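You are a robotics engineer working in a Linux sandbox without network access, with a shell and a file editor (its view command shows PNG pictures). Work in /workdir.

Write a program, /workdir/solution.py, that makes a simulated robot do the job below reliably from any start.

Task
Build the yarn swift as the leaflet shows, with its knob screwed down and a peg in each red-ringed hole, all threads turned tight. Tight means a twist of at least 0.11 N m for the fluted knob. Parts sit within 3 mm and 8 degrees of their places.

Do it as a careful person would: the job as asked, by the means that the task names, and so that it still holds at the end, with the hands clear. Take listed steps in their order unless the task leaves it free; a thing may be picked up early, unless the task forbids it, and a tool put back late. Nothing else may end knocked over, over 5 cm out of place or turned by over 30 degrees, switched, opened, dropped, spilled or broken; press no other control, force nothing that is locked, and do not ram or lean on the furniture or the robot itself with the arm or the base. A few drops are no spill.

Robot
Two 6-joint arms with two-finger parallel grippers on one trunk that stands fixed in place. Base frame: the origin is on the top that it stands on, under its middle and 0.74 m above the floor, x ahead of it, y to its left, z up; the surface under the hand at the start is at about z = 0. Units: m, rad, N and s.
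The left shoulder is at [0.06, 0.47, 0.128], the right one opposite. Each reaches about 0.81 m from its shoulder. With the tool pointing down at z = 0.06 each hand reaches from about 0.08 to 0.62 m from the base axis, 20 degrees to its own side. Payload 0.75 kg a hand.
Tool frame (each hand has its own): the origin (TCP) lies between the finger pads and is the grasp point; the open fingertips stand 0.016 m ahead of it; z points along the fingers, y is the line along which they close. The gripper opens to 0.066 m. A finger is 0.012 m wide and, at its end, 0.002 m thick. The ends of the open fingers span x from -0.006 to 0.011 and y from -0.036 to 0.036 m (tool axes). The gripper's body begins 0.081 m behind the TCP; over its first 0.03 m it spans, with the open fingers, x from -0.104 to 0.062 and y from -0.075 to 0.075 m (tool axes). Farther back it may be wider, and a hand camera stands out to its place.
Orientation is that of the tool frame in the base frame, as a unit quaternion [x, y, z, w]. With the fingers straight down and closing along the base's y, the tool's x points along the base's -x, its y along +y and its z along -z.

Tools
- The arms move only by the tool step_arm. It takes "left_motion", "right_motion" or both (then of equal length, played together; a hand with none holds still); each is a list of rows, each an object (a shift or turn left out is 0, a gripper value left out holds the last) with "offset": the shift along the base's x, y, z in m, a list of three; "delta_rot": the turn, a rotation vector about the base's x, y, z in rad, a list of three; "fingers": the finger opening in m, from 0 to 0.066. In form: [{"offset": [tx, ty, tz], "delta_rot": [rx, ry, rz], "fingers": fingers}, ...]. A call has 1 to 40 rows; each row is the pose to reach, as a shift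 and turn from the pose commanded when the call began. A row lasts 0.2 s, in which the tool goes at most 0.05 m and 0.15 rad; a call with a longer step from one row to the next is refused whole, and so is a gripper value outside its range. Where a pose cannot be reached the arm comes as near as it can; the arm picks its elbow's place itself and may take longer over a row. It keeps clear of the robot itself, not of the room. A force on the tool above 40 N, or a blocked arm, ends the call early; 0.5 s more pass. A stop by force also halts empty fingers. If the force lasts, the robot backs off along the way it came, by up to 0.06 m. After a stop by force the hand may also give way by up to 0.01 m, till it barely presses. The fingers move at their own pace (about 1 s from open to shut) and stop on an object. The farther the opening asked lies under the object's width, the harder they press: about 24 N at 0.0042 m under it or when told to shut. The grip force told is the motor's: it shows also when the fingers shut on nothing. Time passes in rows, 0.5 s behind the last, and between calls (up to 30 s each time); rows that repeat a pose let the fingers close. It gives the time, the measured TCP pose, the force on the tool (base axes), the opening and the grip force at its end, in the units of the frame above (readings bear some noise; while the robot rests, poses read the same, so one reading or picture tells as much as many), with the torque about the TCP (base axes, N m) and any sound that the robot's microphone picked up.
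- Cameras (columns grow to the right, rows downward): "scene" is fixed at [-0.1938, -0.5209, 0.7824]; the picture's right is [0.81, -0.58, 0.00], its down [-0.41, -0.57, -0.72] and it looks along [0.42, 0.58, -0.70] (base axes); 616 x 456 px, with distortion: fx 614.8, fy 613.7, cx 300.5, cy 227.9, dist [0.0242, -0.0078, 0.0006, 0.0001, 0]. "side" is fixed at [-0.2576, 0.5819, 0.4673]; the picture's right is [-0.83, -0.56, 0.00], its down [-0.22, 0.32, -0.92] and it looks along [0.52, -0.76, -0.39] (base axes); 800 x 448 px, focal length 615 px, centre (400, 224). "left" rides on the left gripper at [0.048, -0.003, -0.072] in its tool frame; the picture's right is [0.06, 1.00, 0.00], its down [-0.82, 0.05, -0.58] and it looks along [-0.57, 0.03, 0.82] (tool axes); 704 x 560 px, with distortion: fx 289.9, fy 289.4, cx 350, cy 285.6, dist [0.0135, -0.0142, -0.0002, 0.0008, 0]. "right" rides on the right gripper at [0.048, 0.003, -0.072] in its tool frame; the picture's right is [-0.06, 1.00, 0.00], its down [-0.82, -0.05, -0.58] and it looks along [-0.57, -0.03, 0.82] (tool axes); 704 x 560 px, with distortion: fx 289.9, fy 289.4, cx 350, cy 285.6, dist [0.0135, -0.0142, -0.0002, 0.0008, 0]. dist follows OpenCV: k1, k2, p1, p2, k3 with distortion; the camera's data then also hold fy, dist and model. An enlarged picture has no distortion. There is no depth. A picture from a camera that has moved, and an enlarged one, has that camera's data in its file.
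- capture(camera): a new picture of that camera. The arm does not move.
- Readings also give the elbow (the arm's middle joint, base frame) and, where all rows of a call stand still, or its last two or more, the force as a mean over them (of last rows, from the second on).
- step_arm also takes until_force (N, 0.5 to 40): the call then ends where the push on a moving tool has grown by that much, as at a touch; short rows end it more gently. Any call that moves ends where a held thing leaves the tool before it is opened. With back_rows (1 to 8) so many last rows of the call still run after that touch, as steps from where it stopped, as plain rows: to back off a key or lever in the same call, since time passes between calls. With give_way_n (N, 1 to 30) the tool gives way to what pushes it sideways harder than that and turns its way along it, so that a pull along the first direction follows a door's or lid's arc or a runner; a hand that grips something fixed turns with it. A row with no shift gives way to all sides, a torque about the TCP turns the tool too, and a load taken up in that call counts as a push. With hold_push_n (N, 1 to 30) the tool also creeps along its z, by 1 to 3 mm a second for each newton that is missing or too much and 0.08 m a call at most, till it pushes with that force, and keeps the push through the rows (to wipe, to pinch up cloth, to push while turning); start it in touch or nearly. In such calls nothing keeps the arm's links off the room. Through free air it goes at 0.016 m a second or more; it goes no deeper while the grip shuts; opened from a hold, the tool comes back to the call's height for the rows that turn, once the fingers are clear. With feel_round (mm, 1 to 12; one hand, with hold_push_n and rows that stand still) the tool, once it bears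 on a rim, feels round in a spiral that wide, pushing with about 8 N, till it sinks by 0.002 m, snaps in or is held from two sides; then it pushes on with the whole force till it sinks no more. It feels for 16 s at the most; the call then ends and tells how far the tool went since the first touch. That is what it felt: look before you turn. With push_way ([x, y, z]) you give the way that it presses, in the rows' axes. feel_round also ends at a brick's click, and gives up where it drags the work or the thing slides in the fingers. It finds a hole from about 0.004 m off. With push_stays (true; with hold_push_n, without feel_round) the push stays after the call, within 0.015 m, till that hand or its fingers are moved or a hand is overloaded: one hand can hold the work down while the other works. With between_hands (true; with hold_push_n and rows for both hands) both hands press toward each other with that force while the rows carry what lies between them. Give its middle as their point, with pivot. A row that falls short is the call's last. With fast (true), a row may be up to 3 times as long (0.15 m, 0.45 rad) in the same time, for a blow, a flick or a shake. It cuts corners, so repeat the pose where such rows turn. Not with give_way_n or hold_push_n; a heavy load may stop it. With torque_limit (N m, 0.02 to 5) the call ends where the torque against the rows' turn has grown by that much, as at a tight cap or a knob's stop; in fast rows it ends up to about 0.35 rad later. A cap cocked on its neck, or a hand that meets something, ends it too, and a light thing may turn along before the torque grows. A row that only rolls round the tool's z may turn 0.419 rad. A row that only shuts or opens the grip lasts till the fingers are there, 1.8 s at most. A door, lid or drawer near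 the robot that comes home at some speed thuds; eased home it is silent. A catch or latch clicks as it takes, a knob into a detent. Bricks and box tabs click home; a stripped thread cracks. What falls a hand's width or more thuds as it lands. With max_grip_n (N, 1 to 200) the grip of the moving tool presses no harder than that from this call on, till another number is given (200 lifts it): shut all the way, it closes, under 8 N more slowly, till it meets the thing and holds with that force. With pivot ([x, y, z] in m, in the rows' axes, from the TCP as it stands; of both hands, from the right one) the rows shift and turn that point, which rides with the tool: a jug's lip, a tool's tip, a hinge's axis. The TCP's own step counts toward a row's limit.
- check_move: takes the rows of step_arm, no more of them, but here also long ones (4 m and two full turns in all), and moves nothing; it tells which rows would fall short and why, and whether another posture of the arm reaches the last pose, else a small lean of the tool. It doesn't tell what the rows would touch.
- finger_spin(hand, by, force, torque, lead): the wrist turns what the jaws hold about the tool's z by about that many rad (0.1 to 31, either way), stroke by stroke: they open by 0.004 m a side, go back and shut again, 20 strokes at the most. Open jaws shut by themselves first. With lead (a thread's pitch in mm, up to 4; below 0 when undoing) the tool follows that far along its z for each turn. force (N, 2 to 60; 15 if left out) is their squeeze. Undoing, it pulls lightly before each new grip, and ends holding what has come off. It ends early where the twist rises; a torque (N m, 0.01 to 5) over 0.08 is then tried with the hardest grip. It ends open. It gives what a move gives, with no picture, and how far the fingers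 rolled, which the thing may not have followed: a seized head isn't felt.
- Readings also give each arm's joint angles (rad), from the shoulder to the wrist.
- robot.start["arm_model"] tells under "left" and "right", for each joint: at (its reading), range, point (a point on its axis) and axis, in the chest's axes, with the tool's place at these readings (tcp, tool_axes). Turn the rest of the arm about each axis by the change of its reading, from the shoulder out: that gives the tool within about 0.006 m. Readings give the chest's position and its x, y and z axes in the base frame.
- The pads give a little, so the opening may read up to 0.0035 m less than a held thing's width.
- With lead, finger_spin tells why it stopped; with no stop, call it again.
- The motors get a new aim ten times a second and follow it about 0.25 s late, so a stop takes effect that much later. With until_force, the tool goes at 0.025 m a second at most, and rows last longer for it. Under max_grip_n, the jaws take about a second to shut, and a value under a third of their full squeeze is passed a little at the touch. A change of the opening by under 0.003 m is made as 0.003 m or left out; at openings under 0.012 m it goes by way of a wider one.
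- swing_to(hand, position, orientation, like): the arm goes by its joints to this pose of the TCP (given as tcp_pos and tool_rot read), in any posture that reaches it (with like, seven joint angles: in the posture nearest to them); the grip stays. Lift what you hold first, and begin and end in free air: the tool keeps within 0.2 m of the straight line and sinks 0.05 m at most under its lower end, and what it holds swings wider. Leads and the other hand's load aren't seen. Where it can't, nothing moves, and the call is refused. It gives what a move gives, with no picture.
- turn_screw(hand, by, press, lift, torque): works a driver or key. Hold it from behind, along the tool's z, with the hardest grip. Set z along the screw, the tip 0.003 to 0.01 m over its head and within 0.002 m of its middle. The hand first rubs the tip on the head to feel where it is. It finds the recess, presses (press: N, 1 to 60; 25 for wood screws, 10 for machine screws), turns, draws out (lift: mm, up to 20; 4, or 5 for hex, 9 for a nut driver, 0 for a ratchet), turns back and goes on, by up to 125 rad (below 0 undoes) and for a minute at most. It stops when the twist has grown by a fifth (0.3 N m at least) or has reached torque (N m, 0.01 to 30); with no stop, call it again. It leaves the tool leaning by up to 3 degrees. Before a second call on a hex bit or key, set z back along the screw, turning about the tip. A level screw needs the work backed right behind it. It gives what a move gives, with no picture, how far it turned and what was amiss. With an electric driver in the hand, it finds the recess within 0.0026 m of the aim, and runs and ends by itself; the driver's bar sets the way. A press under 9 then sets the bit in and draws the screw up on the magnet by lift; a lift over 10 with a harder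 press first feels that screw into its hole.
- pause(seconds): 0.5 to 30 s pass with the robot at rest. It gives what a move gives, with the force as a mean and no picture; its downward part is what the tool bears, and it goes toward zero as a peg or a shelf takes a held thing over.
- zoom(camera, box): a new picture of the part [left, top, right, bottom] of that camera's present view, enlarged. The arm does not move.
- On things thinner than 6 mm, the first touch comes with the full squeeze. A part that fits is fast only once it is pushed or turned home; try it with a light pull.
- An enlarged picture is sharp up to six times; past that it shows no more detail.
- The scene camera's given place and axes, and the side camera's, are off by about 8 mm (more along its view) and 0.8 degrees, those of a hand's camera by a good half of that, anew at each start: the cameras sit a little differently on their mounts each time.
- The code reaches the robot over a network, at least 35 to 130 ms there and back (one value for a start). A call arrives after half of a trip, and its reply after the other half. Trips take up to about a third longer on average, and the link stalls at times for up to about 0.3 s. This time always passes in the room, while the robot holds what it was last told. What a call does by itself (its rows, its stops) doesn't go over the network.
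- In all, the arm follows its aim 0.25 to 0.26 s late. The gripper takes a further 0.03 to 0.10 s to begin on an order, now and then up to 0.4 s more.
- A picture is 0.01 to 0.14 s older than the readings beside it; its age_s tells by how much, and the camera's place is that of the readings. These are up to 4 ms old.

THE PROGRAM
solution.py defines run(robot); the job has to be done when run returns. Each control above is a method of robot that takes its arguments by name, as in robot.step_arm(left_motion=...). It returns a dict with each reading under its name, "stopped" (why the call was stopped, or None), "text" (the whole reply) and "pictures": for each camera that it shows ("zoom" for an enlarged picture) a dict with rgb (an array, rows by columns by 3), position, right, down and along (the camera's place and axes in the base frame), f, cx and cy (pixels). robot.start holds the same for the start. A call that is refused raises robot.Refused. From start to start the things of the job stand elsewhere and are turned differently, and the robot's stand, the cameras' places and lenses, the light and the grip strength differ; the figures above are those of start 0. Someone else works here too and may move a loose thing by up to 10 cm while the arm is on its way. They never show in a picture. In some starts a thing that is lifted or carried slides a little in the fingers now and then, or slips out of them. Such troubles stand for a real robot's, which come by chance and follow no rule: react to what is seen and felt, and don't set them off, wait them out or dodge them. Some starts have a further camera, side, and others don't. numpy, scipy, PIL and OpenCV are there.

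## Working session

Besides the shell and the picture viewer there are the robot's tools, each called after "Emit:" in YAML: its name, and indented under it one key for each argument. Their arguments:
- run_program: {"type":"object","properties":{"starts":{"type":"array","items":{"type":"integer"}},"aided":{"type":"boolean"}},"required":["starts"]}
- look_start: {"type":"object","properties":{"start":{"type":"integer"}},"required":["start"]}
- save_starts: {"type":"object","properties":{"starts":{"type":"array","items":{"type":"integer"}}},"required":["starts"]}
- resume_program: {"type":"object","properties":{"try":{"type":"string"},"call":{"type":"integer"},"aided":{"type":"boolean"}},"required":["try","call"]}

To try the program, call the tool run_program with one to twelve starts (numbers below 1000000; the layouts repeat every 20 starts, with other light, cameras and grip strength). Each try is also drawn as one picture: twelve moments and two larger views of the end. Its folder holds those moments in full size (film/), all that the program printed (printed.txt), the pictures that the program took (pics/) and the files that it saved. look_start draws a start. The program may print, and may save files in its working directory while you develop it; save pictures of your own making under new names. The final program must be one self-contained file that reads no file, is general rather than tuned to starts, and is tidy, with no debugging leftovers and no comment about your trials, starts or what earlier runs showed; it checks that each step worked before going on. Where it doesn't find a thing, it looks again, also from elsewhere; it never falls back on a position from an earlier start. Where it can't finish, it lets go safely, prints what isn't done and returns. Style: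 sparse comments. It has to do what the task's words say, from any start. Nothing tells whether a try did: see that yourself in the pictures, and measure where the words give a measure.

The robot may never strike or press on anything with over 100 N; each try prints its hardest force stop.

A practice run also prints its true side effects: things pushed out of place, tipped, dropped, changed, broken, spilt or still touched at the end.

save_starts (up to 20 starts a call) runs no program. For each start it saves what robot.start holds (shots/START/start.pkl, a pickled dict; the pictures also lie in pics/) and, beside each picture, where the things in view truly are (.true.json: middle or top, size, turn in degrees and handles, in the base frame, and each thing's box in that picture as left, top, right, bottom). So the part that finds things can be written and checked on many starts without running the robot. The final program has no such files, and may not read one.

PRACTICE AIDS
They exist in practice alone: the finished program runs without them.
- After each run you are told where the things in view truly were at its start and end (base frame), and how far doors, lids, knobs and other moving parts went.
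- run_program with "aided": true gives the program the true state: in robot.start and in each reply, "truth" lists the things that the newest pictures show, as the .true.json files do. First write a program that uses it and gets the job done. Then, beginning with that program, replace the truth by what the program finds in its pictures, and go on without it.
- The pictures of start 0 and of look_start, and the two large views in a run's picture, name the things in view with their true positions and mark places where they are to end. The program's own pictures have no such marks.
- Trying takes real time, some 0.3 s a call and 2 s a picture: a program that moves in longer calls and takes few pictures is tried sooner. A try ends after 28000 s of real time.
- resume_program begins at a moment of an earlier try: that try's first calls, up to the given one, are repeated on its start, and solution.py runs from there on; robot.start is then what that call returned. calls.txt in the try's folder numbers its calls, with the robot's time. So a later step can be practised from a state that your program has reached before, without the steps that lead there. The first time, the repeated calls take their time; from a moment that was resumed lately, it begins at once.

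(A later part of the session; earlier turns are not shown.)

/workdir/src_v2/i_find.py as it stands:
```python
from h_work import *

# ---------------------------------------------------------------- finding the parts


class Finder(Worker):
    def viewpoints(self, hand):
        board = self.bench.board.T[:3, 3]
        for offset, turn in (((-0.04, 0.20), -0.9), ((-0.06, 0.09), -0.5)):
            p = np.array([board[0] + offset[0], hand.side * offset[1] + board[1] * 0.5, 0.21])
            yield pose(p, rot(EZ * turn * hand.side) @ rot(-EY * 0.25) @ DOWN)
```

```bash
cd /workdir; cat src/f_bench.py src/g_plan.py
```

```text
from e_hand import *

# ---------------------------------------------------------------- what stands where

LEAFLET = Shape().hull([(x, y, z) for x, z in ((173, 0), (330, 270), (400, 270), (400, 0)) for y in (-290, 290)])
LEAFLET.box((350, -900, 0), (500, 900, 900), False)
STAND = Shape().lathe([(48, 0), (48, 85)]).box((-400, -30, 0), (25, 30, 700), False)
STAND.box((-60, 375, 0), (155, 565, 25), False).box((-60, -565, 0), (155, -375, 25), False)
STAND.box((0, 410, 0), (120, 530, 170), False).box((0, -530, 0), (120, -410, 170), False)
TABLE = Shape().box((-900, -900, -100), (900, 900, 0), False)
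SLAB, BLOCKS = Shape().box((-165, -260, 0), (165, 260, 9), False), Shape()
BLOCKS.solids = BOARD.solids[1:]


class Thing:
    """A part of the kit. Once it is built in, it sits on another one."""

    def __init__(self, name, shape, height, width, tint):
        """width: where it is gripped; tint: the ranges of green/red and blue/green."""
        self.name, self.shape, self.height, self.width = name, shape, height, width * MM
        self.tint = np.array(tint)
        self.T, self.lost, self.on, self.hand = None, True, None, None

    def tinted(self, rgb):
        ratios = (rgb[..., 1:] + 1) / (rgb[..., :2] + 1)
        return np.all((ratios > self.tint[:, 0]) & (ratios < self.tint[:, 1]), axis=-1)

    @property
    def known(self):
        return not self.lost and (self.on is None or self.on.known)

    @property
    def lying(self):
        return tilt_of(self.T) > 50 * DEG

    @property
    def is_bar(self):
        return self.shape in (BROWN, PALE)

    @property
    def slack(self):
        """How high over its place it may seem to be when it is home."""
        return (6 if self.shape in (PEG, KNOB) else 2.5) * MM

    def rides_on(self, other):
        return self is other or self.on is not None and self.on.rides_on(other)

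    def play(self, wide=False):
        """How far it may be from where it was last seen."""
        k = 4 if wide else 1
        if self.hand:
            tool = self.hand.pose
            return spread((2.5 * k, 0.6, 2 * k), (1.5, 3 * k, 1.5 * k), tool, apply(tool, TIP) - self.T[:3, 3])
        if self.shape is BOARD:
            return None
        if self.on and self.is_bar:
            return spread((0.3, 0.3, 0.5), (0.7, 0.7, 2 * k if self.shape is BROWN else 0.5))
        if self.on:
            return spread((0.3, 0.3, 0.7 * k), (0.7, 0.7, 0))
        if self.is_bar:
            return spread((2 * k, 2 * k, 0.7 * k), (2 * k, 0.3 * k, k), rot(EZ * yaw_of(self.T)))
        if tilt_of(self.T) > 6 * DEG:
            return spread((2 * k, 2 * k, 0.7 * k), 1.5 * k, lever=self.T[:3, 2] * self.height / 2)
        if self.shape is PEG:
            return spread((0.8 * k, 0.8 * k, 0.1), (1, 1, 0))
        return spread((2 * k, 2 * k, 0.1), 0)


class Bench:
    def __init__(self, robot):
        self.robot = robot
        self.hands = [Hand(robot, 'left'), Hand(robot, 'right')]
        self.board = Thing('board', BOARD, FELT_Z, 330, ((1.03, 1.7), (0.6, 0.96)))
        self.base = Thing('base', BASE, SPINDLE_TOP, 8, ((0.5, 0.92), (0.55, 1.0)))
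        self.washer = Thing('washer', WASHER, WASHER_HEIGHT, 30, ((0.55, 1.0), (0.1, 0.6)))
        self.brown = Thing('brown bar', BROWN, BAR_HEIGHT, 26, ((0.45, 0.745), (0.5, 0.92)))
        self.pale = Thing('pale bar', PALE, BAR_HEIGHT, 26, ((0.7, 1.03), (0.6, 0.98)))
        self.knob = Thing('knob', KNOB, KNOB_HEIGHT, 35, ((0.5, 0.9), (0.6, 0.97)))
        self.pegs = [Thing('peg', PEG, PEG_HEIGHT, 14, ((0.62, 1.08), (0.55, 1.1))) for _ in range(4)]
        self.things = [self.board, self.base, self.brown, self.pale, self.washer, self.knob] + self.pegs
        self.picture, self.fit, self.anchored = None, None, False

    @property
    def mounted(self):
        return [bar for bar in (self.brown, self.pale) if bar.on]

    def on_spindle(self, height, yaw=0.0):
        return flat_pose(self.base.T[:3, 3] + EZ * height, yaw)

    @staticmethod
    def hole(bar, along):
        return flat_pose(apply(bar.T, [along, 0, BAR_HEIGHT - STUB]))

    def put(self, thing, T):
        """Notes a new pose for the thing and for all that sits on it."""
        for other in self.things:
            if other is not thing and other.rides_on(thing):
                other.T = T @ inv(thing.T) @ other.T
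        thing.T = T

    @contextmanager
    def supposing(self, thing, T):
        was = [other.T for other in self.things]
        self.put(thing, T)
        try:
            yield
        finally:
            for other, old in zip(self.things, was):
                other.T = old

    def lose(self, thing):
        """A built-in part that has gone from its place tells that the cross has turned, or the base has moved."""
        if thing is self.washer and self.mounted:
            thing = self.base
        if thing.is_bar and thing.on:
            thing = self.brown
        thing.lost = True
        if thing is self.base and self.mounted:
            self.brown.lost = True

    def recentre(self):
        """Shifts the map so that the robot stands at its origin, as both hands have found it."""
        offset = np.mean([hand.offsets[6:] for hand in self.hands], axis=0) * [1, 1, 0, 0, 0, 1]
        back = inv(moved(np.eye(4), offset))
        for thing in self.things:
            if thing.T is not None:
                thing.T = back @ thing.T
        for hand in self.hands:
            hand.offsets[6:] -= offset
            hand.sightings = [(q, back @ T, covariance) for q, T, covariance in hand.sightings]
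            hand.refit()

    def items(self, hand=None):
        items = {thing: Item(thing.shape, thing.T, thing.play(), rides=thing.hand is not None)
                 for thing in self.things if thing.known and thing.hand in (None, hand)}
        for thing, item in items.items():
            item.parent = items.get(thing.on)
        return items

    @staticmethod
    def in_fingers(hand, picture, loose):
        """Fits the held part: it is where it was, unless the picture clearly shows it elsewhere."""
        picture.pose, hand.held.T = hand.pose @ hand.mount, hand.pose @ hand.grip
        stays = Item(hand.held.shape, hand.held.T, hand.held.play(), rides=True)
        slid = Item(hand.held.shape, hand.held.T, stays.loose if loose is None else loose, rides=True)
        Fit([picture], [stays, hand.fingers()]).refine((1.3, 1, 1))
        Fit([picture], [slid, hand.fingers()]).search(slid).refine()
        item = slid if slid.support > stays.support + 0.08 else stays
        if item.found:
            hand.grip = inv(hand.pose) @ item.T
        hand.held.T = hand.pose @ hand.grip
        return item

    def fitted(self, hand, picture, focus, loose, lead=(), singly=()):
        """Seeks the camera by the things in lead, or by all, then the focus and the things in singly each by itself."""
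        picture.pose = hand.pose @ hand.mount
        items = self.items(hand)
        if hand.held:
            items[hand.held] = Item(hand.held.shape, hand.held.T, rides=True, unseen=True)
        standing = [thing for thing in items if not thing.hand]
        if loose is not None and focus in standing:
            items[focus].loose = loose
        fit = Fit([picture], [*items.values(), hand.fingers()], hand.camera_spread())
        fit.search(by=[items[thing] for thing in lead or standing if loose is None or thing is not focus])
        for thing in standing:
            if thing is focus or thing in singly:
                fit.search(items[thing])
        return fit.refine(), items

    def look(self, hand, focus=None, loose=None, picture=None):
        """Fits the hand's picture: corrects the hand's pose, its hold and the things in view."""
        self.picture = picture = picture or hand.picture()
        held = hand.held and self.in_fingers(hand, picture, loose if focus is hand.held else None)
        fit, items = self.fitted(hand, picture, focus, loose)
        seen = [thing for thing, item in items.items() if item.shown > 25 and (loose is None or thing is not focus)]
        if fit.support < 0.87 and len(seen) > 1:
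            lead = max(seen, key=lambda thing: items[thing].shown * (3 if thing is focus else 1))
            singly = [thing for thing in seen if not thing.on and thing not in (lead, self.board)]
            second = self.fitted(hand, picture, focus, loose, [lead], singly)
            fit, items = second if second[0].support > fit.support + 0.03 else (fit, items)
        picture.pose = fit.camera
        if held:
            items[hand.held].support, items[hand.held].shown = held.support, held.shown
        self.anchored = sum(item.support * item.shown for item in items.values() if item.found and not item.rides) > 50
        if self.anchored:
            tool, lever = fit.camera @ inv(hand.mount), np.eye(6)
            lever[:3, 3:] = np.cross(np.eye(3), tool[:3, 3] - fit.camera[:3, 3]).T
            hand.learn(tool, lever @ fit.camera_covariance() @ lever.T)
            for thing, item in items.items():
                if item.found and not thing.hand:
                    self.put(thing, item.T)
        if hand.held:
            hand.held.T = hand.pose @ hand.grip
        self.fit = fit
        return items

    def obstacles(self, *but):
        found = [(thing.shape, inv(thing.T)) for thing in self.things[1:]
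                 if thing.known and not thing.hand and thing not in but]
        return found + [(BLOCKS, inv(self.board.T)), (LEAFLET, inv(self.board.T)), (STAND, np.eye(4))]

    def ground(self):
        return [(SLAB, inv(self.board.T)), (TABLE, np.eye(4))]

    def spin(self, angle):
        """The turn about the spindle."""
        return self.base.T @ flat_pose((0, 0, 0), angle) @ inv(self.base.T)
from f_bench import *

# ---------------------------------------------------------------- planning grasps and ways


def lattice(low, high, step=12):
    axes = [np.linspace(a, b, int(math.ceil((b - a) / step)) + 1) for a, b in zip(low, high)]
    return np.stack(np.meshgrid(*axes), -1).reshape(-1, 3) * MM


BODY = np.vstack([lattice((-24, -78, -75), (24, 78, -75)), lattice((-24, -78, -102), (24, 78, -102), 26),
                  lattice((30, -11, -88), (66, 11, -66)), lattice((-118, -28, -110), (-30, 28, -110), 15),
                  lattice((-118, -28, -148), (-118, 28, -148), 28), lattice((-40, -40, -230), (40, 40, -130), 50)])
FINGER = np.vstack([lattice((x0, y0, z), (x1, y1, z)) for x0, x1, y0, y1, z in (
    (-3, 9, 0, 2, 16), (-6, 11, 0, 7, 5), (-11, 13, 1, 13, -8), (-18, 17, 4, 20, -24), (-29, 28, 4, 26, -42),
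    (-24, 24, 5, 28, -60))])
HULLS = {BASE: np.array([heading(k * 15 * DEG) * 70 * MM for k in range(24)]),
         WASHER: lattice((-12, -12, 0), (12, 12, 0)), KNOB: lattice((-14, -14, 0), (14, 14, 0), 14),
         PEG: np.vstack([lattice((0, 0, 0), (0, 0, 0)), lattice((-7, -7, 14), (7, 7, 100), 15)]),
         BROWN: lattice((-175, -13, 0), (175, 13, 16), 16), PALE: lattice((-175, -13, 0), (175, 13, 16), 16)}
ON_ITS_SIDE = pose((-PEG_HEIGHT / 2, 0, 9 * MM), rot(EY * math.pi / 2))


def hand_points(opening):
    finger = FINGER + EY * opening / 2
    return np.vstack([BODY, finger, finger * [1, -1, 1]])


def clearance(points, obstacles):
    return min(shape.distance(apply(back, points)).min() for shape, back in obstacles)


def grips(thing, upright=False):
    """Poses of the tool in the part's frame, each with a cost. A bar may be pinched high up, to clear the board's edge."""
    depth = {BASE: 39.0, WASHER: 1.0, KNOB: 5.0, PEG: 68.0}.get(thing.shape, 3.0) * MM
    if upright:
        yield pose([1.2 * MM, 0, depth + TIP[2]], DOWN), 0.0
        return
    if thing.lying:
        for tilt, height in product((-40, -45, 50, -50, 55, -55, 60, 75, -75, 90, -90, 110, -110), (68, 55, 80)):
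            R = rot(-EY * tilt * DEG) @ DOWN
            yield pose(np.array([2.5 * np.sign(tilt), 0, height]) * MM - R @ TIP, R), min((tilt / 40) ** 2, 3) + (height != 68)
        return
    shifts = {BROWN: (-27, -18, -9, 0, 9, 18, 27), PALE: (-38, -29, 29, 38)}.get(thing.shape, (0,))
    ways = [(tilt, depth, 0) for tilt in (0, 10, 20, -10, -20) + (30, 40, -30) * (not thing.is_bar)]
    ways += [(0, 7 * MM, 8), (0, 10.5 * MM, 12)] * thing.is_bar
    for (tilt, depth, cost), shift in product(ways, shifts):
        R, pad = rot(-EY * tilt * DEG) @ DOWN, min(thing.height - depth, 20 * MM) / 2
        tip = depth + 5 * MM * abs(math.sin(tilt * DEG))
        p = np.array([shift * MM + (depth + pad - tip) * math.tan(tilt * DEG) * 0.7, 0, tip])
        cost += (tilt / 25) ** 2 * (1 if tilt > 0 else 1.5) + (shift / 40) ** 2 + (abs(shift) < 20) * thing.is_bar
        yield pose(p - R @ TIP, R), cost


Plan = namedtuple('Plan', 'cost hand grip start opening')
NO_PLAN = Plan(math.inf, None, None, None, None)


class Planner:
    """A goal is a pair: a function that gives the part's pose from what is known by now, and a cost."""

    def __init__(self, bench):
        self.bench = bench

    @staticmethod
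    def strain(hand, T, rise):
        """How awkward it is to reach this pose, and as much higher; inf if the arm cannot."""
        stretch = hand.chain.stretch(shifted(T, EZ * rise))
        if stretch > 0.592 or T[2, 2] > -0.35:
            return math.inf
        low, high = hand.solve(T), hand.solve(shifted(T, EZ * rise))
        if low is None or high is None or abs(low[5]) > 2.8:
            return math.inf
        return (max(stretch - 0.55, 0) / 0.025) ** 2 + (low[5] / 2.5) ** 2 + (T[2, 1] / 0.15) ** 2

    def crowding(self, T, opening, obstacles, rise):
        points = apply(T, hand_points(opening))
        if clearance(points, self.bench.ground()) < 0.3 * MM:
            return math.inf
        free = clearance(np.vstack([points, points + EZ * rise / 2]), obstacles)
        return math.inf if free < -0.5 * MM else (max(16 * MM - free, 0) / (6 * MM)) ** 2 + 20 * max(4 - free / MM, 0)

    def room(self, *poses):
        """How clear of all that is not part of the swift a bar is at these poses."""
        own = [thing for thing in self.bench.things if thing.is_bar or thing.rides_on(self.bench.base)]
        return clearance(np.vstack([apply(T, HULLS[BROWN]) for T in poses]), self.bench.obstacles(*own))

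    def cramping(self, *poses):
        free = self.room(*poses)
        return math.inf if free < 0 else (max(14 * MM - free, 0) / (4 * MM)) ** 2

    def best(self, hand, poses, opening, obstacles, rise):
        """The cheapest of these (tool pose, cost) pairs, as (cost, number)."""
        ranked = sorted((self.strain(hand, T, rise) + cost, k) for k, (T, cost) in enumerate(poses))
        best = (math.inf, None)
        for cost, k in ranked:
            if cost >= best[0]:
                break
            best = min(best, (cost + self.crowding(poses[k][0], opening, obstacles, rise), k), key=lambda b: b[0])
        return best

    @staticmethod
    def alike(thing):
        """Turns about the part's own z that leave it as it is."""
        count = 2 if thing.is_bar else 24
        return [flat_pose((0, 0, 0), 2 * math.pi * k / count) for k in range(count)]

    def landing(self, hand, thing, grip, goals, rise):
        """The cheapest goal for a part held this way, turned to suit the arm: (cost, goal function)."""
        goals = [(goal, cost + (self.cramping(goal()) if thing.is_bar else 0)) for goal, cost in goals]
        ways = list(product(goals, self.alike(thing)))
        poses = [(goal() @ turn @ grip, cost) for (goal, cost), turn in ways]
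        cost, k = self.best(hand, poses, thing.width + 10 * MM, self.bench.obstacles(thing), rise)
        return cost, lambda: ways[k][0][0]() @ ways[k][1]

    def transfer(self, thing, goals, rise, upright=False):
        """The best way to take the part so that it can be brought to one of the goals."""
        obstacles, starts = self.bench.obstacles(thing), [thing.T @ turn for turn in self.alike(thing)]
        openings = [(thing.width + (24 if thing.shape is PEG else 18) * MM, 0), (thing.width + 10 * MM, 6)]
        ways = [(cost + tight, grip, opening) for (grip, cost), (opening, tight) in product(grips(thing, upright), openings)]
        best = NO_PLAN
        for (cost, grip, opening), hand in product(sorted(ways, key=lambda way: way[0]), self.bench.hands):
            if cost >= best.cost:
                break
            take, k = self.best(hand, [(T @ grip, 0) for T in starts], opening, obstacles, 50 * MM)
            if cost + take < best.cost:
                plan = Plan(cost + take + self.landing(hand, thing, grip, goals, rise)[0], hand, grip, starts[k], opening)
                best = plan if plan.cost < best.cost else best
        return best

    def headroom(self, thing, bars):
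        """How clear of these bars the part stays when it is lifted straight up."""
        points = apply(thing.T, HULLS[thing.shape])
        column = np.vstack([points + EZ * z for z in np.arange(20, 80, 8) * MM])
        return clearance(column, [(bar.shape, inv(bar.T)) for bar in bars] + [(STAND, np.eye(4))])

    def free_spots(self, thing):
        """Goals where the part can be put down: bare felt or table, and for a peg the empty holders."""
        board, obstacles, spots = self.bench.board.T, self.bench.obstacles(thing), []
        attitude, yaws = np.eye(4), (90, 0, 30, -30) if thing.is_bar else (0,)
        if thing.shape is PEG:
            holders = [board @ pose(p) for p in HOLDERS]
            spots = [(lambda T=T: T, 0) for T in holders if clearance(apply(T, [EZ * 0.06]), obstacles) > 0]
            attitude, yaws = ON_ITS_SIDE, (130, 180, 230) * thing.lying
        for x, y, yaw in product(np.arange(-243, 140, 27), np.arange(-378, 380, 27), yaws):
            local = flat_pose((x * MM, y * MM, 0), yaw * DEG) @ attitude
            beyond = (np.abs(apply(local, HULLS[thing.shape])[:, :2]) - BOARD_REACH).max(1)
            on_felt = beyond.max() < (25 if thing.is_bar else -12) * MM
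            T = board @ shifted(local, EZ * FELT_Z * on_felt)
            points = apply(T, HULLS[thing.shape])
            if on_felt or beyond.min() > 20 * MM and points[:, 0].min() > 0 and np.abs(points[:, 1]).max() < 0.45:
                free = clearance(np.vstack([points + EZ * z * MM for z in (8, 50, 70)]), obstacles)
                if free > 14 * MM:
                    spots.append((lambda T=T: T, (max(45 * MM - free, 0) / 0.015) ** 2 + 2 * (not on_felt)))
        return spots

    def relay(self, thing, goals, rise, upright):
        """A free spot that the part can be moved to, and from there to a goal: (cost, plan, spot)."""
        middle = (thing.T[:3, 3] + 2 * goals[0][0]()[:3, 3]) / 3
        spots = sorted(self.free_spots(thing), key=lambda spot: spot[1] + (norm(spot[0]()[:3, 3] - middle) / 0.08) ** 2)
        best, tried = (math.inf, NO_PLAN, None), []
        for spot in spots:
            if len(tried) >= (8 if best[0] < 18 else 60):
                break
            if any(norm(gap(spot[0](), T) * [1, 1, 1, 0, 0, 0.07]) < (20 + len(tried)) * MM for T in tried):
                continue
            tried.append(spot[0]())
            with self.bench.supposing(thing, spot[0]()):
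                onward = self.transfer(thing, goals, rise, upright).cost
            if onward < best[0]:
                plan = self.transfer(thing, [spot], 30 * MM)
                best = min(best, (onward + plan.cost, plan, spot), key=lambda b: b[0])
        return best

    def turning(self, bars, angle):
        """How best to lead the mounted bars round between loose fingers: (cost, hand, tool poses)."""
        bench, best = self.bench, (math.inf, None, None)
        shares = np.linspace(0, 1, int(abs(angle) / (3 * DEG)) + 2)
        rooms = [self.room(*(bench.spin(angle * s) @ bar.T for bar in bars)) for s in shares]
        if min(rooms) < min(rooms[0] - MM, 6 * MM):
            return best
        for tilt, bar, radius, flip, hand in product((0, 20, -20, 35), bars, (-90, 90, -155, 155), (0, math.pi), bench.hands):
            R = rot(-EY * tilt * DEG) @ DOWN
            T = bar.T @ flat_pose((radius * MM, 0, 0), flip) @ pose(EZ * 4 * MM - R @ TIP, R)
            poses = [bench.spin(angle * s) @ T for s in shares]
            cost = (tilt / 25) ** 2 + max(self.strain(hand, P, 50 * MM) for P in poses[::4] + poses[-1:])
            if cost < best[0] and abs(hand.solve(poses[0])[5] - hand.solve(poses[-1])[5]) < abs(angle) + 1.5:
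                for s in (0, 0.5, 1):
                    with bench.supposing(bench.brown, bench.spin(angle * s) @ bench.brown.T):
                        cost += self.crowding(bench.spin(angle * s) @ T, 44 * MM, bench.obstacles(bar), 40 * MM)
                best = min(best, (cost, hand, poses), key=lambda b: b[0])
        return best

    def route(self, hand, goal, opening=0.0):
        """Tool poses that lead clear of everything to the goal, if need be after a step out from under something."""
        start, points = hand.aimed, hand_points(max(hand.width, opening))
        if hand.solve(goal) is None:
            raise Trouble('out of reach')
        if hand.held:
            points = np.vstack([points, apply(hand.grip, HULLS[hand.held.shape])])
        obstacles = self.bench.obstacles() + self.bench.ground()
        free = lambda T: clearance(apply(T, points), obstacles)
        for step in [np.zeros(3)] + [heading(k * 45 * DEG) * far * MM for far in (30, 60) for k in range(8)]:
            out = sweep(start, shifted(start, step), 10 * MM) if step.any() else []
            if all(hand.solve(T) is not None and free(T) > min(free(start) - MM, 4 * MM) for T in out):
                way = self.arch(hand, shifted(start, step), goal, free)
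                if way:
                    return out + way
        raise Trouble('no free way')

    def arch(self, hand, start, goal, free):
        """The way up, across and down; None if there is none."""
        grip, q0, q1 = hand.grip if hand.held else np.eye(4), hand.solve(start), hand.solve(goal)
        q0 = hand.aim if q0 is None else q0
        turn = goal[:3, :3] @ start[:3, :3].T
        by_joints = (q1[0] - q0[0]) * hand.chain.axes[0, 2] + (q1[5] - q0[5]) * (hand.chain.frames(q0)[2][5, 2])
        yaw = by_joints + wrap(math.atan2(turn[1, 0] - turn[0, 1], turn[0, 0] + turn[1, 1]) - by_joints)
        aside = np.cross(EZ, unit(goal[:3, 3] - start[:3, 3]))
        ways = product(np.arange(min(start[2, 3], goal[2, 3]), 0.27, 0.015), (0, -0.05, 0.05, -0.11, 0.11))
        best = (4 * MM, None)
        for height, bend in sorted(ways, key=lambda way: way[0] + 0.7 * abs(way[1])):
            A, B = (self.raised(hand, T, height) for T in (start, goal))
            if min(free(A), free(B)) <= best[0]:
                continue
            across = [A] + [T @ inv(grip) for T in sweep(A @ grip, B @ grip, 18 * MM if bend else 25 * MM, yaw)]
            across = [shifted(T, aside * bend * math.sin(math.pi * k / (len(across) - 1)) ** 2) for k, T in enumerate(across)]
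            margin = min(map(free, across))
            if margin <= best[0] or any(norm(gap(a, b)[:3]) > 45 * MM for a, b in zip(across, across[1:])):
                continue
            joints = [hand.solve(T) for T in across]
            if any(q is None for q in joints) or np.abs(np.diff(joints, axis=0)).max() > 0.5:
                continue
            if all(min(map(free, sweep(end, top, 8 * MM))) > min(free(end) - 3 * MM, MM) for end, top in ((start, A), (goal, B))):
                up, down = (sweep(a, b, 20 * MM) if norm(gap(a, b)) > MM else [] for a, b in ((start, A), (B, goal)))
                best = (margin, up + across + [B] + down)
                if margin > 14 * MM:
                    break
        return best[1]

    @staticmethod
    def raised(hand, T, height):
        """T lifted to this height, and drawn toward the shoulder as far as the arm's reach demands."""
        if T[2, 3] >= height:
            return T
        T = shifted(T, EZ * (height - T[2, 3]))
        reach = apply(T, hand.chain.wrist) - hand.chain.shoulder
        excess = norm(reach[:2]) - math.sqrt(0.59 ** 2 - reach[2] ** 2)
        return shifted(T, -unit(reach * [1, 1, 0]) * max(excess, 0))
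```

```bash
cd /workdir; cat src/h_work.py
```

```text
from g_plan import *

# ---------------------------------------------------------------- handling one part


def squared(thing, T):
    """The part's pose in the tool's frame once the pads have closed on it."""
    across = T[:3, 1] * np.sign(T[1, 1]) if thing.is_bar else unit(EY - T[1, 2] * T[:3, 2])
    T = pose(TIP, rot_between(across, EY)) @ pose(-TIP) @ T
    return shifted(T, -EY * T[1, 3])


class Worker:
    def __init__(self, robot):
        self.robot, self.bench = robot, Bench(robot)
        self.planner = Planner(self.bench)

    def note(self, *words):
        pass

    @staticmethod
    def parked(hand):
        return pose([0.28, 0.52 * hand.side, 0.23], DOWN)

    def travel(self, hand, T, **options):
        for other in self.bench.hands:
            if other is not hand:
                self.park(other)
        self.move(hand, T, **options)

    def move(self, hand, T, **options):
        if hand.was_stopped:
            hand.swing(hand.lead(hand.aim))
        hand.trim = np.zeros(6)
        hand.follow(self.planner.route(hand, T, options.get('fingers', 0.0)), **options)

    def is_parked(self, hand):
        return norm(hand.reading[:3, 3] - self.parked(hand)[:3, 3]) < 0.03

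    def park(self, hand):
        if not self.is_parked(hand):
            self.move(hand, hand.true(hand.chain.inverse(self.parked(hand))))
            hand.swing(self.parked(hand))

    def withdraw(self, hand, distance=45 * MM):
        """Backs out along the fingers, or up with a part."""
        T = hand.aimed
        way = -T[:3, 2] if not hand.held else EZ if hand.held.lying else hand.held.T[:3, 2]
        for d in np.arange(distance, 0, -5 * MM):
            back = shifted(T, way * d)
            if hand.solve(back) is not None:
                return hand.go(back, 10 * MM)

    def confirm(self, hand, thing):
        """Looks, and makes sure that the thing, and what the hand holds, are about where they were."""
        bench, before = self.bench, thing.T
        items = bench.look(hand, thing)
        doubts = [other for other, item in items.items() if item.missing and bench.anchored and other is not bench.board or
                  other in (thing, hand.held) and not item.found and item.shown > 25]
        for doubtful in doubts:
            if not items[doubtful].found:
                items = bench.look(hand, doubtful, doubtful.play(wide=True), bench.picture)
            if not items[doubtful].found and items[doubtful].shown > 25:
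                if not doubtful.hand:
                    bench.lose(doubtful)
                raise Trouble(f'the {doubtful.name} is not where it was')
        return norm(thing.T[:3, 3] - before[:3, 3])

    def settle(self, hand, T, point, tolerance):
        """Hops until the point, given in the tool's frame, rests over its place for T."""
        goal, up = hand.solve(T), hand.solve(shifted(T, EZ * 8 * MM))
        if goal is None or up is None:
            raise Trouble('out of reach')
        up = goal + np.where(up >= goal, 1, -1) * np.maximum(np.abs(up - goal), 0.012)
        for k in range(9):
            error = np.abs(apply(hand.pose, point) - apply(T, point))
            if norm(error[:2]) < tolerance * (1 + 0.1 * k) and error[2] < 2 * MM:
                return
            if k < 8:
                hand.trim += np.clip(0.5 * (goal - hand.q), -0.004, 0.004) * (k > 0)
                rise = [hand.aim + (up - hand.aim) * s for s in (0.6, 1)]
                hand.play([hand.lead(q) for q in rise + [up + (goal - up) * s for s in (0.35, 0.65, 0.9, 1, 1)]])
        if norm(error[:2]) > 4 * MM or error[2] > 6 * MM:
            raise Trouble('the hand does not come to rest in place')

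    def straddle(self, hand, thing, grip, opening):
        """Brings the open fingers down round the thing, to the tool pose grip in its frame."""
        target = lambda: thing.T @ grip
        points = apply(thing.T, np.vstack([HULLS[thing.shape], EZ * thing.height]))
        tip = apply(target(), TIP)
        over = points[np.linalg.norm((points - tip)[:, :2], axis=1) < 50 * MM, 2].max() + 10 * MM - tip[2]
        self.travel(hand, self.planner.raised(hand, target(), target()[2, 3] + over + 25 * MM), fingers=opening)
        if self.confirm(hand, thing) > 12 * MM:
            raise Trouble(f'the {thing.name} has been moved')
        hand.go(shifted(target(), EZ * over))
        self.confirm(hand, thing)
        self.settle(hand, shifted(target(), EZ * over), TIP, MM)
        hand.go(target(), 6 * MM)
        for _ in range(3):
            high = hand.pose[2, 3] - target()[2, 3]
            if high > 0.8 * MM:
                hand.go(shifted(hand.aimed, -EZ * min(high, 3 * MM)), 2 * MM)

    def take(self, thing, plan):
        hand, turn = plan.hand, inv(thing.T) @ plan.start
        self.note('take', thing, plan)
        self.straddle(hand, thing, turn @ plan.grip, plan.opening)
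        self.grasp(hand, thing, thing.T @ turn)
        self.withdraw(hand, 25 * MM)
        self.confirm(hand, thing)

    @staticmethod
    def grasp(hand, thing, T):
        hand.set_fingers(0.0)
        hand.held, hand.grip, thing.hand, thing.on = thing, squared(thing, inv(hand.pose) @ T), hand, None
        thing.T = hand.pose @ hand.grip
        if not hand.holds(thing):
            raise Trouble(f'the fingers have missed the {thing.name}')

    def carry(self, hand, goals, height):
        """Carries the held part to this height over the handiest goal, which it returns."""
        cost, goal = self.planner.landing(hand, hand.held, inv(hand.grip), goals, height + 5 * MM)
        if cost == math.inf:
            raise Trouble(f'the {hand.held.name} cannot be put in place as it is held')
        self.travel(hand, shifted(goal(), EZ * height) @ inv(hand.grip))
        return goal

    def miss(self, hand, goal):
        return hand.held.T[:3, 3] - goal[:3, 3]

    def hover(self, hand, goal, mate):
        """Brings the held part to rest at goal(), judged by the camera."""
        for _ in range(3):
            T = goal() @ inv(hand.grip)
            if norm(gap(T, hand.aimed)) > 12 * MM:
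                hand.go(T, 8 * MM)
            self.settle(hand, T, hand.grip[:3, 3], 0.55 * MM)
            self.confirm(hand, mate)
            miss = self.miss(hand, goal())
            if norm(miss[:2]) < 0.8 * MM and abs(miss[2]) < 2.5 * MM:
                return

    def sink(self, hand, goal, height):
        """Lowers the held part to this height over its place; tells how high it is then."""
        hand.go(shifted(hand.aimed, -EZ * (self.miss(hand, goal())[2] - height)), 3.5 * MM)
        self.bench.look(hand)
        self.note('sink', self.miss(hand, goal()))
        return self.miss(hand, goal())[2]

    def enter(self, hand, goal, mouth, mate):
        """Sets the part on its mate, which it meets at the height mouth over its place, till it goes in."""
        spots = lattice((-3, -3, 0), (3, 3, 0), 0.3)
        near = lambda offsets: np.exp(-(np.linalg.norm(offsets[..., :2], axis=-1) / MM) ** 4)
        belief = (1 + (spots ** 2).sum(1) / (1.6 * MM) ** 2) ** -3
        for _ in range(20):
            aside = spots[np.argmax(near(spots[:, None] - spots) @ belief)]
            self.hover(hand, lambda: shifted(goal(), aside + EZ * (mouth + 3 * MM)), mate)
            height = self.sink(hand, goal, mouth - 3 * MM)
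            if mouth - 2.2 * MM < height < mouth - 0.6 * MM:
                height = self.sink(hand, goal, height - 2.5 * MM)
            if height < mouth - 2.2 * MM:
                return
            belief *= 1 - 0.8 * near(spots - self.miss(hand, goal()))
            hand.go(shifted(hand.aimed, EZ * 7 * MM))
        raise Trouble(f'the {hand.held.name} does not go in')

    def lower(self, hand, goal, height):
        """Lowers the part in short steps, down to this height or till it stalls; tells how high it is then."""
        now = self.miss(hand, goal())[2]
        while now > height + 1.5 * MM:
            step = min(now - height, 12 * MM if now - height > 15 * MM else 5 * MM)
            before, now = now, self.sink(hand, goal, now - step)
            if before - now < 0.4 * step:
                break
        return now

    def insert(self, hand, goal, mouth, mate, height):
        """Enters the held part and lowers it, down to this height or at least well past the mouth."""
        self.enter(hand, goal, mouth, mate)
        if self.lower(hand, goal, height) > mouth - 9 * MM and self.lower(hand, goal, height) > mouth - 5 * MM:
            raise Trouble(f'the {hand.held.name} does not go in')

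    def let_go(self, hand, slack):
        thing = hand.held
        thing.T = hand.pose @ hand.grip
        hand.set_fingers(min(thing.width + slack, OPEN))
        hand.held = thing.hand = None

    def put_down(self, hand, spots=None):
        thing = hand.held
        goal = self.carry(hand, spots or self.planner.free_spots(thing), 28 * MM)
        self.bench.look(hand)
        if thing.shape is PEG and not thing.lying:
            self.enter(hand, goal, STUB, thing)
        self.lower(hand, goal, -MM)
        self.let_go(hand, 14 * MM)
        thing.T = pose([*thing.T[:2, 3], goal()[2, 3]], rot_between(thing.T[:3, 2], goal()[:3, 2]) @ thing.T[:3, :3])
        self.withdraw(hand)

    def set_down_here(self, hand):
        """Lowers the part where it is, till it stalls, and lets go."""
        below = flat_pose([*hand.held.T[:2, 3], 0])
        self.lower(hand, lambda: below, 0.0)
        self.let_go(hand, 14 * MM)
        self.withdraw(hand)
```

```bash
cd /workdir; cat src/i_find.py
```

```text
from h_work import *

# ---------------------------------------------------------------- finding the parts

# How a thing may rest: the height of its outline from above, the yaws worth trying, and its pose.
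Attitude = namedtuple('Attitude', 'face yaws T', defaults=((0,), np.eye(4)))
ATTITUDES = {BOARD: [Attitude(8.7 * MM, range(-30, 31))], BASE: [Attitude(23 * MM)],
             WASHER: [Attitude(8 * MM)], KNOB: [Attitude(18 * MM)],
             BROWN: [Attitude(BAR_HEIGHT, np.arange(0, 180, 1.5))], PALE: [Attitude(BAR_HEIGHT, np.arange(0, 180, 1.5))],
             PEG: [Attitude(9 * MM, range(0, 360, 6), ON_ITS_SIDE), Attitude(98 * MM)]}
END_FOR_END = pose(EZ * PEG_HEIGHT, DOWN)
Guess = namedtuple('Guess', 'T mate weight loose', defaults=(None, 1.0, None))


class Overhead:
    """A picture redrawn from straight above, true to scale for what lies at one height."""
    CELL, RIM = 2 * MM, 160

    def __init__(self, picture, height):
        x, y = np.meshgrid(np.arange(-0.02, 0.62, self.CELL), np.arange(-0.56, 0.56, self.CELL))
        self.places = np.dstack([x, y, np.full_like(x, height)])
        uv = picture.project(self.places)
        self.rgb, self.seen = picture.sample(uv), picture.inside(uv)

    def matches(self, thing, attitude):
        """Level poses, the likeliest first, at which the thing's outline and colour show."""
        points, tangents, _ = thing.shape.edges(apply(inv(attitude.T), EZ), {BOARD: 16, BASE: 9}.get(thing.shape, 5) * MM)
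        points, tangents = apply(attitude.T, points), tangents @ attitude.T[:3, :3].T
        keep = (np.abs(points[:, 2] - attitude.face) < 5.5 * MM) & (np.abs(tangents[:, 2]) < 0.5)
        points, tangents, inner = points[keep], tangents[keep], face_points(thing, attitude)
        maps = np.concatenate([soften(edge_channels(self.rgb), 3), [thing.tinted(self.rgb) - 0.5]]) * self.seen
        maps = np.pad(maps.astype(np.float32), ((0, 0), (self.RIM, self.RIM), (self.RIM, self.RIM)))
        rows, columns = self.seen.shape
        best, best_yaw = np.full((rows, columns), -1.0, np.float32), np.zeros((rows, columns))
        for yaw in np.array(attitude.yaws) * DEG:
            R, score = rot(EZ * yaw), np.zeros((rows, columns), np.float32)
            ways = direction_of(*np.cross(EZ, tangents @ R.T)[:, :2].T)
            for places, channels, weight in ((inner, [8] * len(inner), 0.3 * len(points) / len(inner)), (points, ways, 1)):
                for channel, (i, j, _) in zip(channels, np.round(places @ R.T / self.CELL).astype(int) + self.RIM):
                    score += maps[channel, j:j + rows, i:i + columns]
                score *= weight
            best_yaw[score > best] = yaw
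            best = np.maximum(best, score)
        peaks = np.argwhere((best == ndimage.maximum_filter(best, 9)) & (best > 0.15 * len(points)))
        return [flat_pose(self.places[j, i], best_yaw[j, i]) for j, i in sorted(peaks, key=lambda at: -best[tuple(at)])]


def face_points(thing, attitude):
    """Some points spread over the side of the thing that shows from above."""
    points = lattice((-240, -240, 0), (240, 240, 0), 6)
    points[:, 2] = thing.shape.top(attitude.T, points)
    points = points[np.abs(points[:, 2] - attitude.face) < 9 * MM - 2 * MM * (thing.shape is not PEG)]
    return points[np.random.default_rng(0).permutation(len(points))[:40]]


class Finder(Worker):
    def __init__(self, robot):
        super().__init__(robot)
        self.wary = True

    def find_board(self, picture, camera_loose):
        bench = self.bench
        for match in Overhead(picture, FELT_Z).matches(bench.board, *ATTITUDES[BOARD])[:3]:
            picture.pose = picture.given
            board = Item(BOARD, shifted(match, -EZ * FELT_Z), spread((15, 15, 0), (0, 0, 2)))
            pegs = [Item(PEG, board.T @ pose(p), parent=board) for p in HOLDERS]
            fit = Fit([picture], [board, *pegs], camera_loose)
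            if fit.search(board, [board, *pegs]).search().refine() and board.found:
                for thing, item in zip([bench.board] + bench.pegs, fit.items):
                    thing.T, thing.lost = item.T, False
                return

    def resting(self, thing, T, under_cross=False):
        """How the thing comes to lie if it is let down from T."""
        bench, points = self.bench, HULLS[thing.shape] @ T[:3, :3].T
        under = [(other.shape, other.T) for other in bench.things[1:6]
                 if other.known and not other.hand and not (under_cross and other.on)]
        ground = np.max([shape.top(at, points + T[:3, 3]) for shape, at in [(SLAB, bench.board.T)] + under], axis=0)
        plane = np.c_[np.ones(len(points)), points[:, :2], -points[:, :2]]
        z, *slope = linprog(plane.mean(0) + 1e-3, -plane, points[:, 2] - ground, bounds=[(-1, 1)] + [(0, 0.4)] * 4).x
        return pose([*T[:2, 3], z], rot_between(unit([*np.subtract(slope[:2], slope[2:]), 1]), EZ) @ T[:3, :3])

    def seats(self, thing):
        """Where a part may sit in the swift as built so far, or in a holder: (pose, what it is built onto)."""
        bench = self.bench
        if thing.shape is PEG:
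            seats = [(bench.board.T @ pose(p), None) for p in HOLDERS]
            for bar, along, end in product(bench.mounted, (RING_AT, *OTHER_HOLES), (-1, 1)):
                seats += [(bench.hole(bar, along * end), bar if along == RING_AT else None)] * bar.known
            return seats
        if not bench.base.known:
            return []
        if thing is bench.washer:
            return [(bench.on_spindle(HUB_TOP), bench.base)]
        if thing is bench.brown and bench.washer.on:
            return [(bench.on_spindle(BAR_SEAT, k * 18 * DEG), bench.base) for k in range(20)]
        if thing is bench.pale and bench.brown.on and bench.brown.known:
            return [(bench.on_spindle(BAR_SEAT, yaw_of(bench.brown.T) + math.pi / 2), bench.brown)]
        if thing is bench.knob and bench.pale.on:
            return [(bench.on_spindle(KNOB_SEAT + 6 * MM), bench.base)]
        return []

    def strays(self, thing, attitude, picture):
        """Poses, loose on the board or the table, that the picture suggests."""
        eye, poses = picture.pose[:3, 3], []
        for match in Overhead(picture, FELT_Z + attitude.face).matches(thing, attitude)[:40]:
            for under_cross in (False, True)[:1 + bool(self.bench.mounted)]:
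                seen, ground = match[:3, 3], FELT_Z
                for _ in range(2):
                    at = shifted(match, (eye - seen) * (ground - FELT_Z) / (eye[2] - seen[2]))
                    T = self.resting(thing, at @ attitude.T, under_cross)
                    ground = (T @ inv(attitude.T))[2, 3]
                free = clearance(apply(T, EZ * thing.height / 2)[None], self.bench.obstacles(thing))
                if ground < 0.07 and free > min(thing.height, thing.width) / 4 and all(norm(gap(T, P)) > MM for P in poses):
                    poses.append(T)
        return poses[:16 if attitude.T is ON_ITS_SIDE else 8]

    def guesses(self, thing, picture):
        """A lost part may sit in a seat, stick in the one that it was last seen at, or lie about."""
        bench, last = self.bench, thing.T
        taken = [other.T[:3, 3] for other in bench.pegs if other.known and thing.shape is PEG]
        guesses = [Guess(T, mate) for T, mate in self.seats(thing) if all(norm(T[:3, 3] - p) > 0.01 for p in taken)]
        if thing.on and thing.is_bar:
            return guesses
        lean = 12 if thing.shape is PEG else 4
        for T, mate, *_ in guesses[:] if last is not None else []:
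            if norm(gap(T, last)[:2]) < 30 * MM and abs(wrap(yaw_of(T) - yaw_of(last))) * thing.is_bar < 10 * DEG:
                guesses.append(Guess(T, mate, 0.9, spread((1.5, 1.5, 11), (lean, lean, 6 * thing.is_bar))))
        usual = ATTITUDES[thing.shape][0]
        if thing is bench.base and bench.washer.on:
            return [Guess(T, None, 1.25) for T in [last] + self.strays(thing, usual, picture)]
        for attitude in ATTITUDES[thing.shape][:1 if last is None else 2]:
            for T in self.strays(thing, attitude, picture):
                doubtful = thing.shape is PEG or thing.is_bar or T[2, 3] > FELT_Z + 6 * MM
                weight = 1.0 if not doubtful else 0.8 if self.wary else 0.95
                guesses += [Guess(T, None, weight)] + [Guess(T @ END_FOR_END, None, weight)] * (attitude.T is ON_ITS_SIDE)
        return guesses

    def judge(self, thing, guess, picture, hand):
        """Fits the thing, and what sits on it, from this guess on: (merit, pose, mate)."""
        was, thing.on, thing.lost = thing.on, guess.mate, False
        with self.bench.supposing(thing, guess.T):
            items = self.bench.items(hand)
            item = items[thing]
            item.loose = thing.play(wide=True) if guess.loose is None else guess.loose
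        thing.on, thing.lost = was, True
        own = [other for other in items.values() if item in other.lineage]
        for other in items.values():
            other.unseen = other not in own
        fit = Fit([picture], [*items.values()] + ([hand.fingers()] if hand else []))
        fit.search(item, own).refine()
        if item.shown < 26 or not (guess.mate or self.coloured(thing, item, fit)):
            return 0.0, None, None
        merit = sum(other.support * other.shown for other in own) / (sum(other.shown for other in own) + 8)
        seated = guess.loose is None or abs(item.T[2, 3] - guess.T[2, 3]) < thing.slack and tilt_of(item.T) < 6 * DEG
        weight = guess.weight * (1 if guess.mate or self.marked(thing, item, fit) else 0.7)
        return merit * weight, item.T, guess.mate if seated else None

    @staticmethod
    def colours(item, points, fit):
        """The colours at those of the item's points that show."""
        picture, points = fit.pictures[0], apply(item.T, points)
        keep = picture.inside(picture.project(points))
        for other in fit.items:
            if other is not item:
                keep &= ~other.shape.hides(apply(inv(other.T), points), apply(inv(other.T), fit.camera[:3, 3]))
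        return picture.sample(picture.project(points)[None])[0][keep]

    def coloured(self, thing, item, fit):
        points = np.outer(np.arange(30, 90, 6), EZ * MM) if thing.shape is PEG else face_points(thing, ATTITUDES[thing.shape][0])
        rgb = self.colours(item, points, fit)
        return len(rgb) > 0 and thing.tinted(rgb).mean() > 0.5

    def marked(self, thing, item, fit):
        """What tells a part from a mere strip of wood: a bar's red rings, a lying peg's ends."""
        if thing.is_bar:
            ring = np.array([heading(k * 30 * DEG) * 8 * MM + EZ * BAR_HEIGHT for k in range(12)])
            rings = [self.colours(item, ring + end * RING_AT, fit) for end in (-EX, EX)]
            return any(np.sum(rgb[:, 1] < 0.5 * rgb[:, 0]) > 4 for rgb in rings)
        if thing.shape is PEG and tilt_of(item.T) > 50 * DEG:
            shaft, *beyond = (self.colours(item, np.outer(z, EZ * MM), fit) for z in (range(30, 90, 6), (-12, -18), (119, 125)))
            return all(norm(rgb.mean(0) - shaft.mean(0)) > 0.2 * norm(shaft.mean(0)) for rgb in beyond if len(rgb))
        return True

    def seek(self, picture, hand=None):
        """Looks for the lost things in a picture whose camera has been fitted; returns those found."""
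        bench, found = self.bench, set()
        for thing in bench.things[1:]:
            if thing.lost:
                merit, T, mate = max((self.judge(thing, guess, picture, hand) for guess in self.guesses(thing, picture)),
                                     key=lambda verdict: verdict[0], default=(0.0, None, None))
                self.note('seek', thing, merit, T, hand)
                if merit > 0.5:
                    bench.put(thing, T)
                    thing.lost, thing.on = False, mate
                    found.add(thing)
        return found

    def glance(self):
        """Takes hints from the fixed cameras."""
        bench, loose = self.bench, spread(10, 0.9)
        for camera, data in self.robot.start['pictures'].items():
            if camera in ('left', 'right') or not any(thing.lost for thing in bench.things):
                continue
            if bench.board.lost:
                self.find_board(Picture(self.robot.capture(camera=camera)['pictures'][camera]), loose)
            if bench.board.known:
                whole = Picture(data)
                uv = whole.project(apply(bench.board.T, lattice((-240, -400, 0), (200, 400, 60), 800)))
                box = np.clip([uv.min(0), uv.max(0)], 0, [whole.width, whole.height]).astype(int)
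                picture = Picture(self.robot.zoom(camera=camera, box=box.ravel().tolist())['pictures']['zoom'])
                Fit([picture], list(bench.items().values()), loose).search().refine()
                self.seek(picture)

    def view(self, spot, hands):
        """Brings a hand's camera over this spot, and returns that hand; None if neither gets there."""
        turns = [(rot(EZ * yaw * DEG) @ rot(-EY * tilt * DEG) @ DOWN, (tilt / 20) ** 2 + (yaw / 90) ** 2)
                 for yaw in range(-90, 91, 30) for tilt in (0, 15, 30)]
        poses = [(pose([*spot[:2], 0] - R[:, 2] * 0.21, R), cost) for R, cost in turns]
        ways = [(*self.planner.best(hand, poses, OPEN, self.bench.obstacles(), 0.0), hand) for hand in hands]
        cost, k, hand = min(ways, key=lambda way: way[0] + 5 * bool(way[2].held))
        if cost == math.inf:
            return None
        self.travel(hand, poses[k][0])
        return hand

    def survey(self, hand):
        """Looks with this hand from where it is; returns the things that it makes sure of."""
        bench = self.bench
        items = bench.look(hand)
        if not bench.anchored:
            return set()
        sure = set()
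        for thing, item in items.items():
            if thing.hand or thing is bench.board:
                continue
            unlike = not item.found or thing.is_bar and not self.coloured(thing, item, bench.fit)
            built = thing.on or thing is bench.base and bench.washer.on
            if item.missing or unlike and item.shown > 35 and not built:
                bench.lose(thing)
            elif not unlike or item.found and built:
                sure.add(thing)
        return sure | self.seek(bench.picture, hand)

    def look_over(self):
        sure = set()
        for hand, (x, y) in product(self.bench.hands, ((0.02, 0.19), (-0.03, 0.06))):
            if self.view(apply(self.bench.board.T, [x, y * hand.side, 0]), [hand]):
                sure |= self.survey(hand)
        return sure

    def first_survey(self):
        """Finds the board, and lets each hand learn its true pose over it."""
        bench = self.bench
        self.glance()
        for hand in bench.hands:
            hand.swing(self.parked(hand))
        self.glance()
        for hand in bench.hands:
            if bench.board.lost:
                hand.swing(pose([0.24, 0.15 * hand.side, 0.27], DOWN))
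                self.find_board(Picture(self.robot.capture(camera=hand.name)['pictures'][hand.name]), spread(6, 3))
                hand.swing(self.parked(hand))
        if bench.board.lost:
            raise Trouble('the board is nowhere to be seen')
        sure = self.look_over()
        for _ in range(3):
            bench.recentre()
        return sure

    def locate(self):
        """Looks, from more and more places, till a hand's camera has shown each thing that was lost."""
        bench, self.wary = self.bench, True
        wanted = {thing for thing in bench.things[1:] if thing.lost}
        if bench.board.lost:
            wanted -= self.first_survey()
        elif wanted:
            for hand in bench.hands:
                if not self.is_parked(hand):
                    wanted -= self.survey(hand)
            if wanted:
                for hand in bench.hands:
                    self.park(hand)
                self.glance()
        raster = list(apply(bench.board.T, lattice((-150, -300, 0), (110, 300, 0), 150)))
        visited = []
        while True:
            wanted |= {thing for thing in bench.things if thing.lost}
            if not wanted:
                return
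            hints = [thing.T[:3, 3] for thing in bench.things if thing in wanted and thing.T is not None]
            spots = hints + sorted(raster, key=lambda spot: norm(spot - (hints or [bench.board.T[:3, 3]])[0]))
            spots = [spot for spot in spots if all(norm((spot - old)[:2]) > 0.04 for old in visited)]
            if spots:
                visited.append(spots[0])
                hand = self.view(spots[0], bench.hands)
                wanted -= self.survey(hand) if hand else set()
            elif self.wary:
                self.wary, visited = False, []
            else:
                raise Trouble('not found: ' + ', '.join(thing.name for thing in wanted))
```

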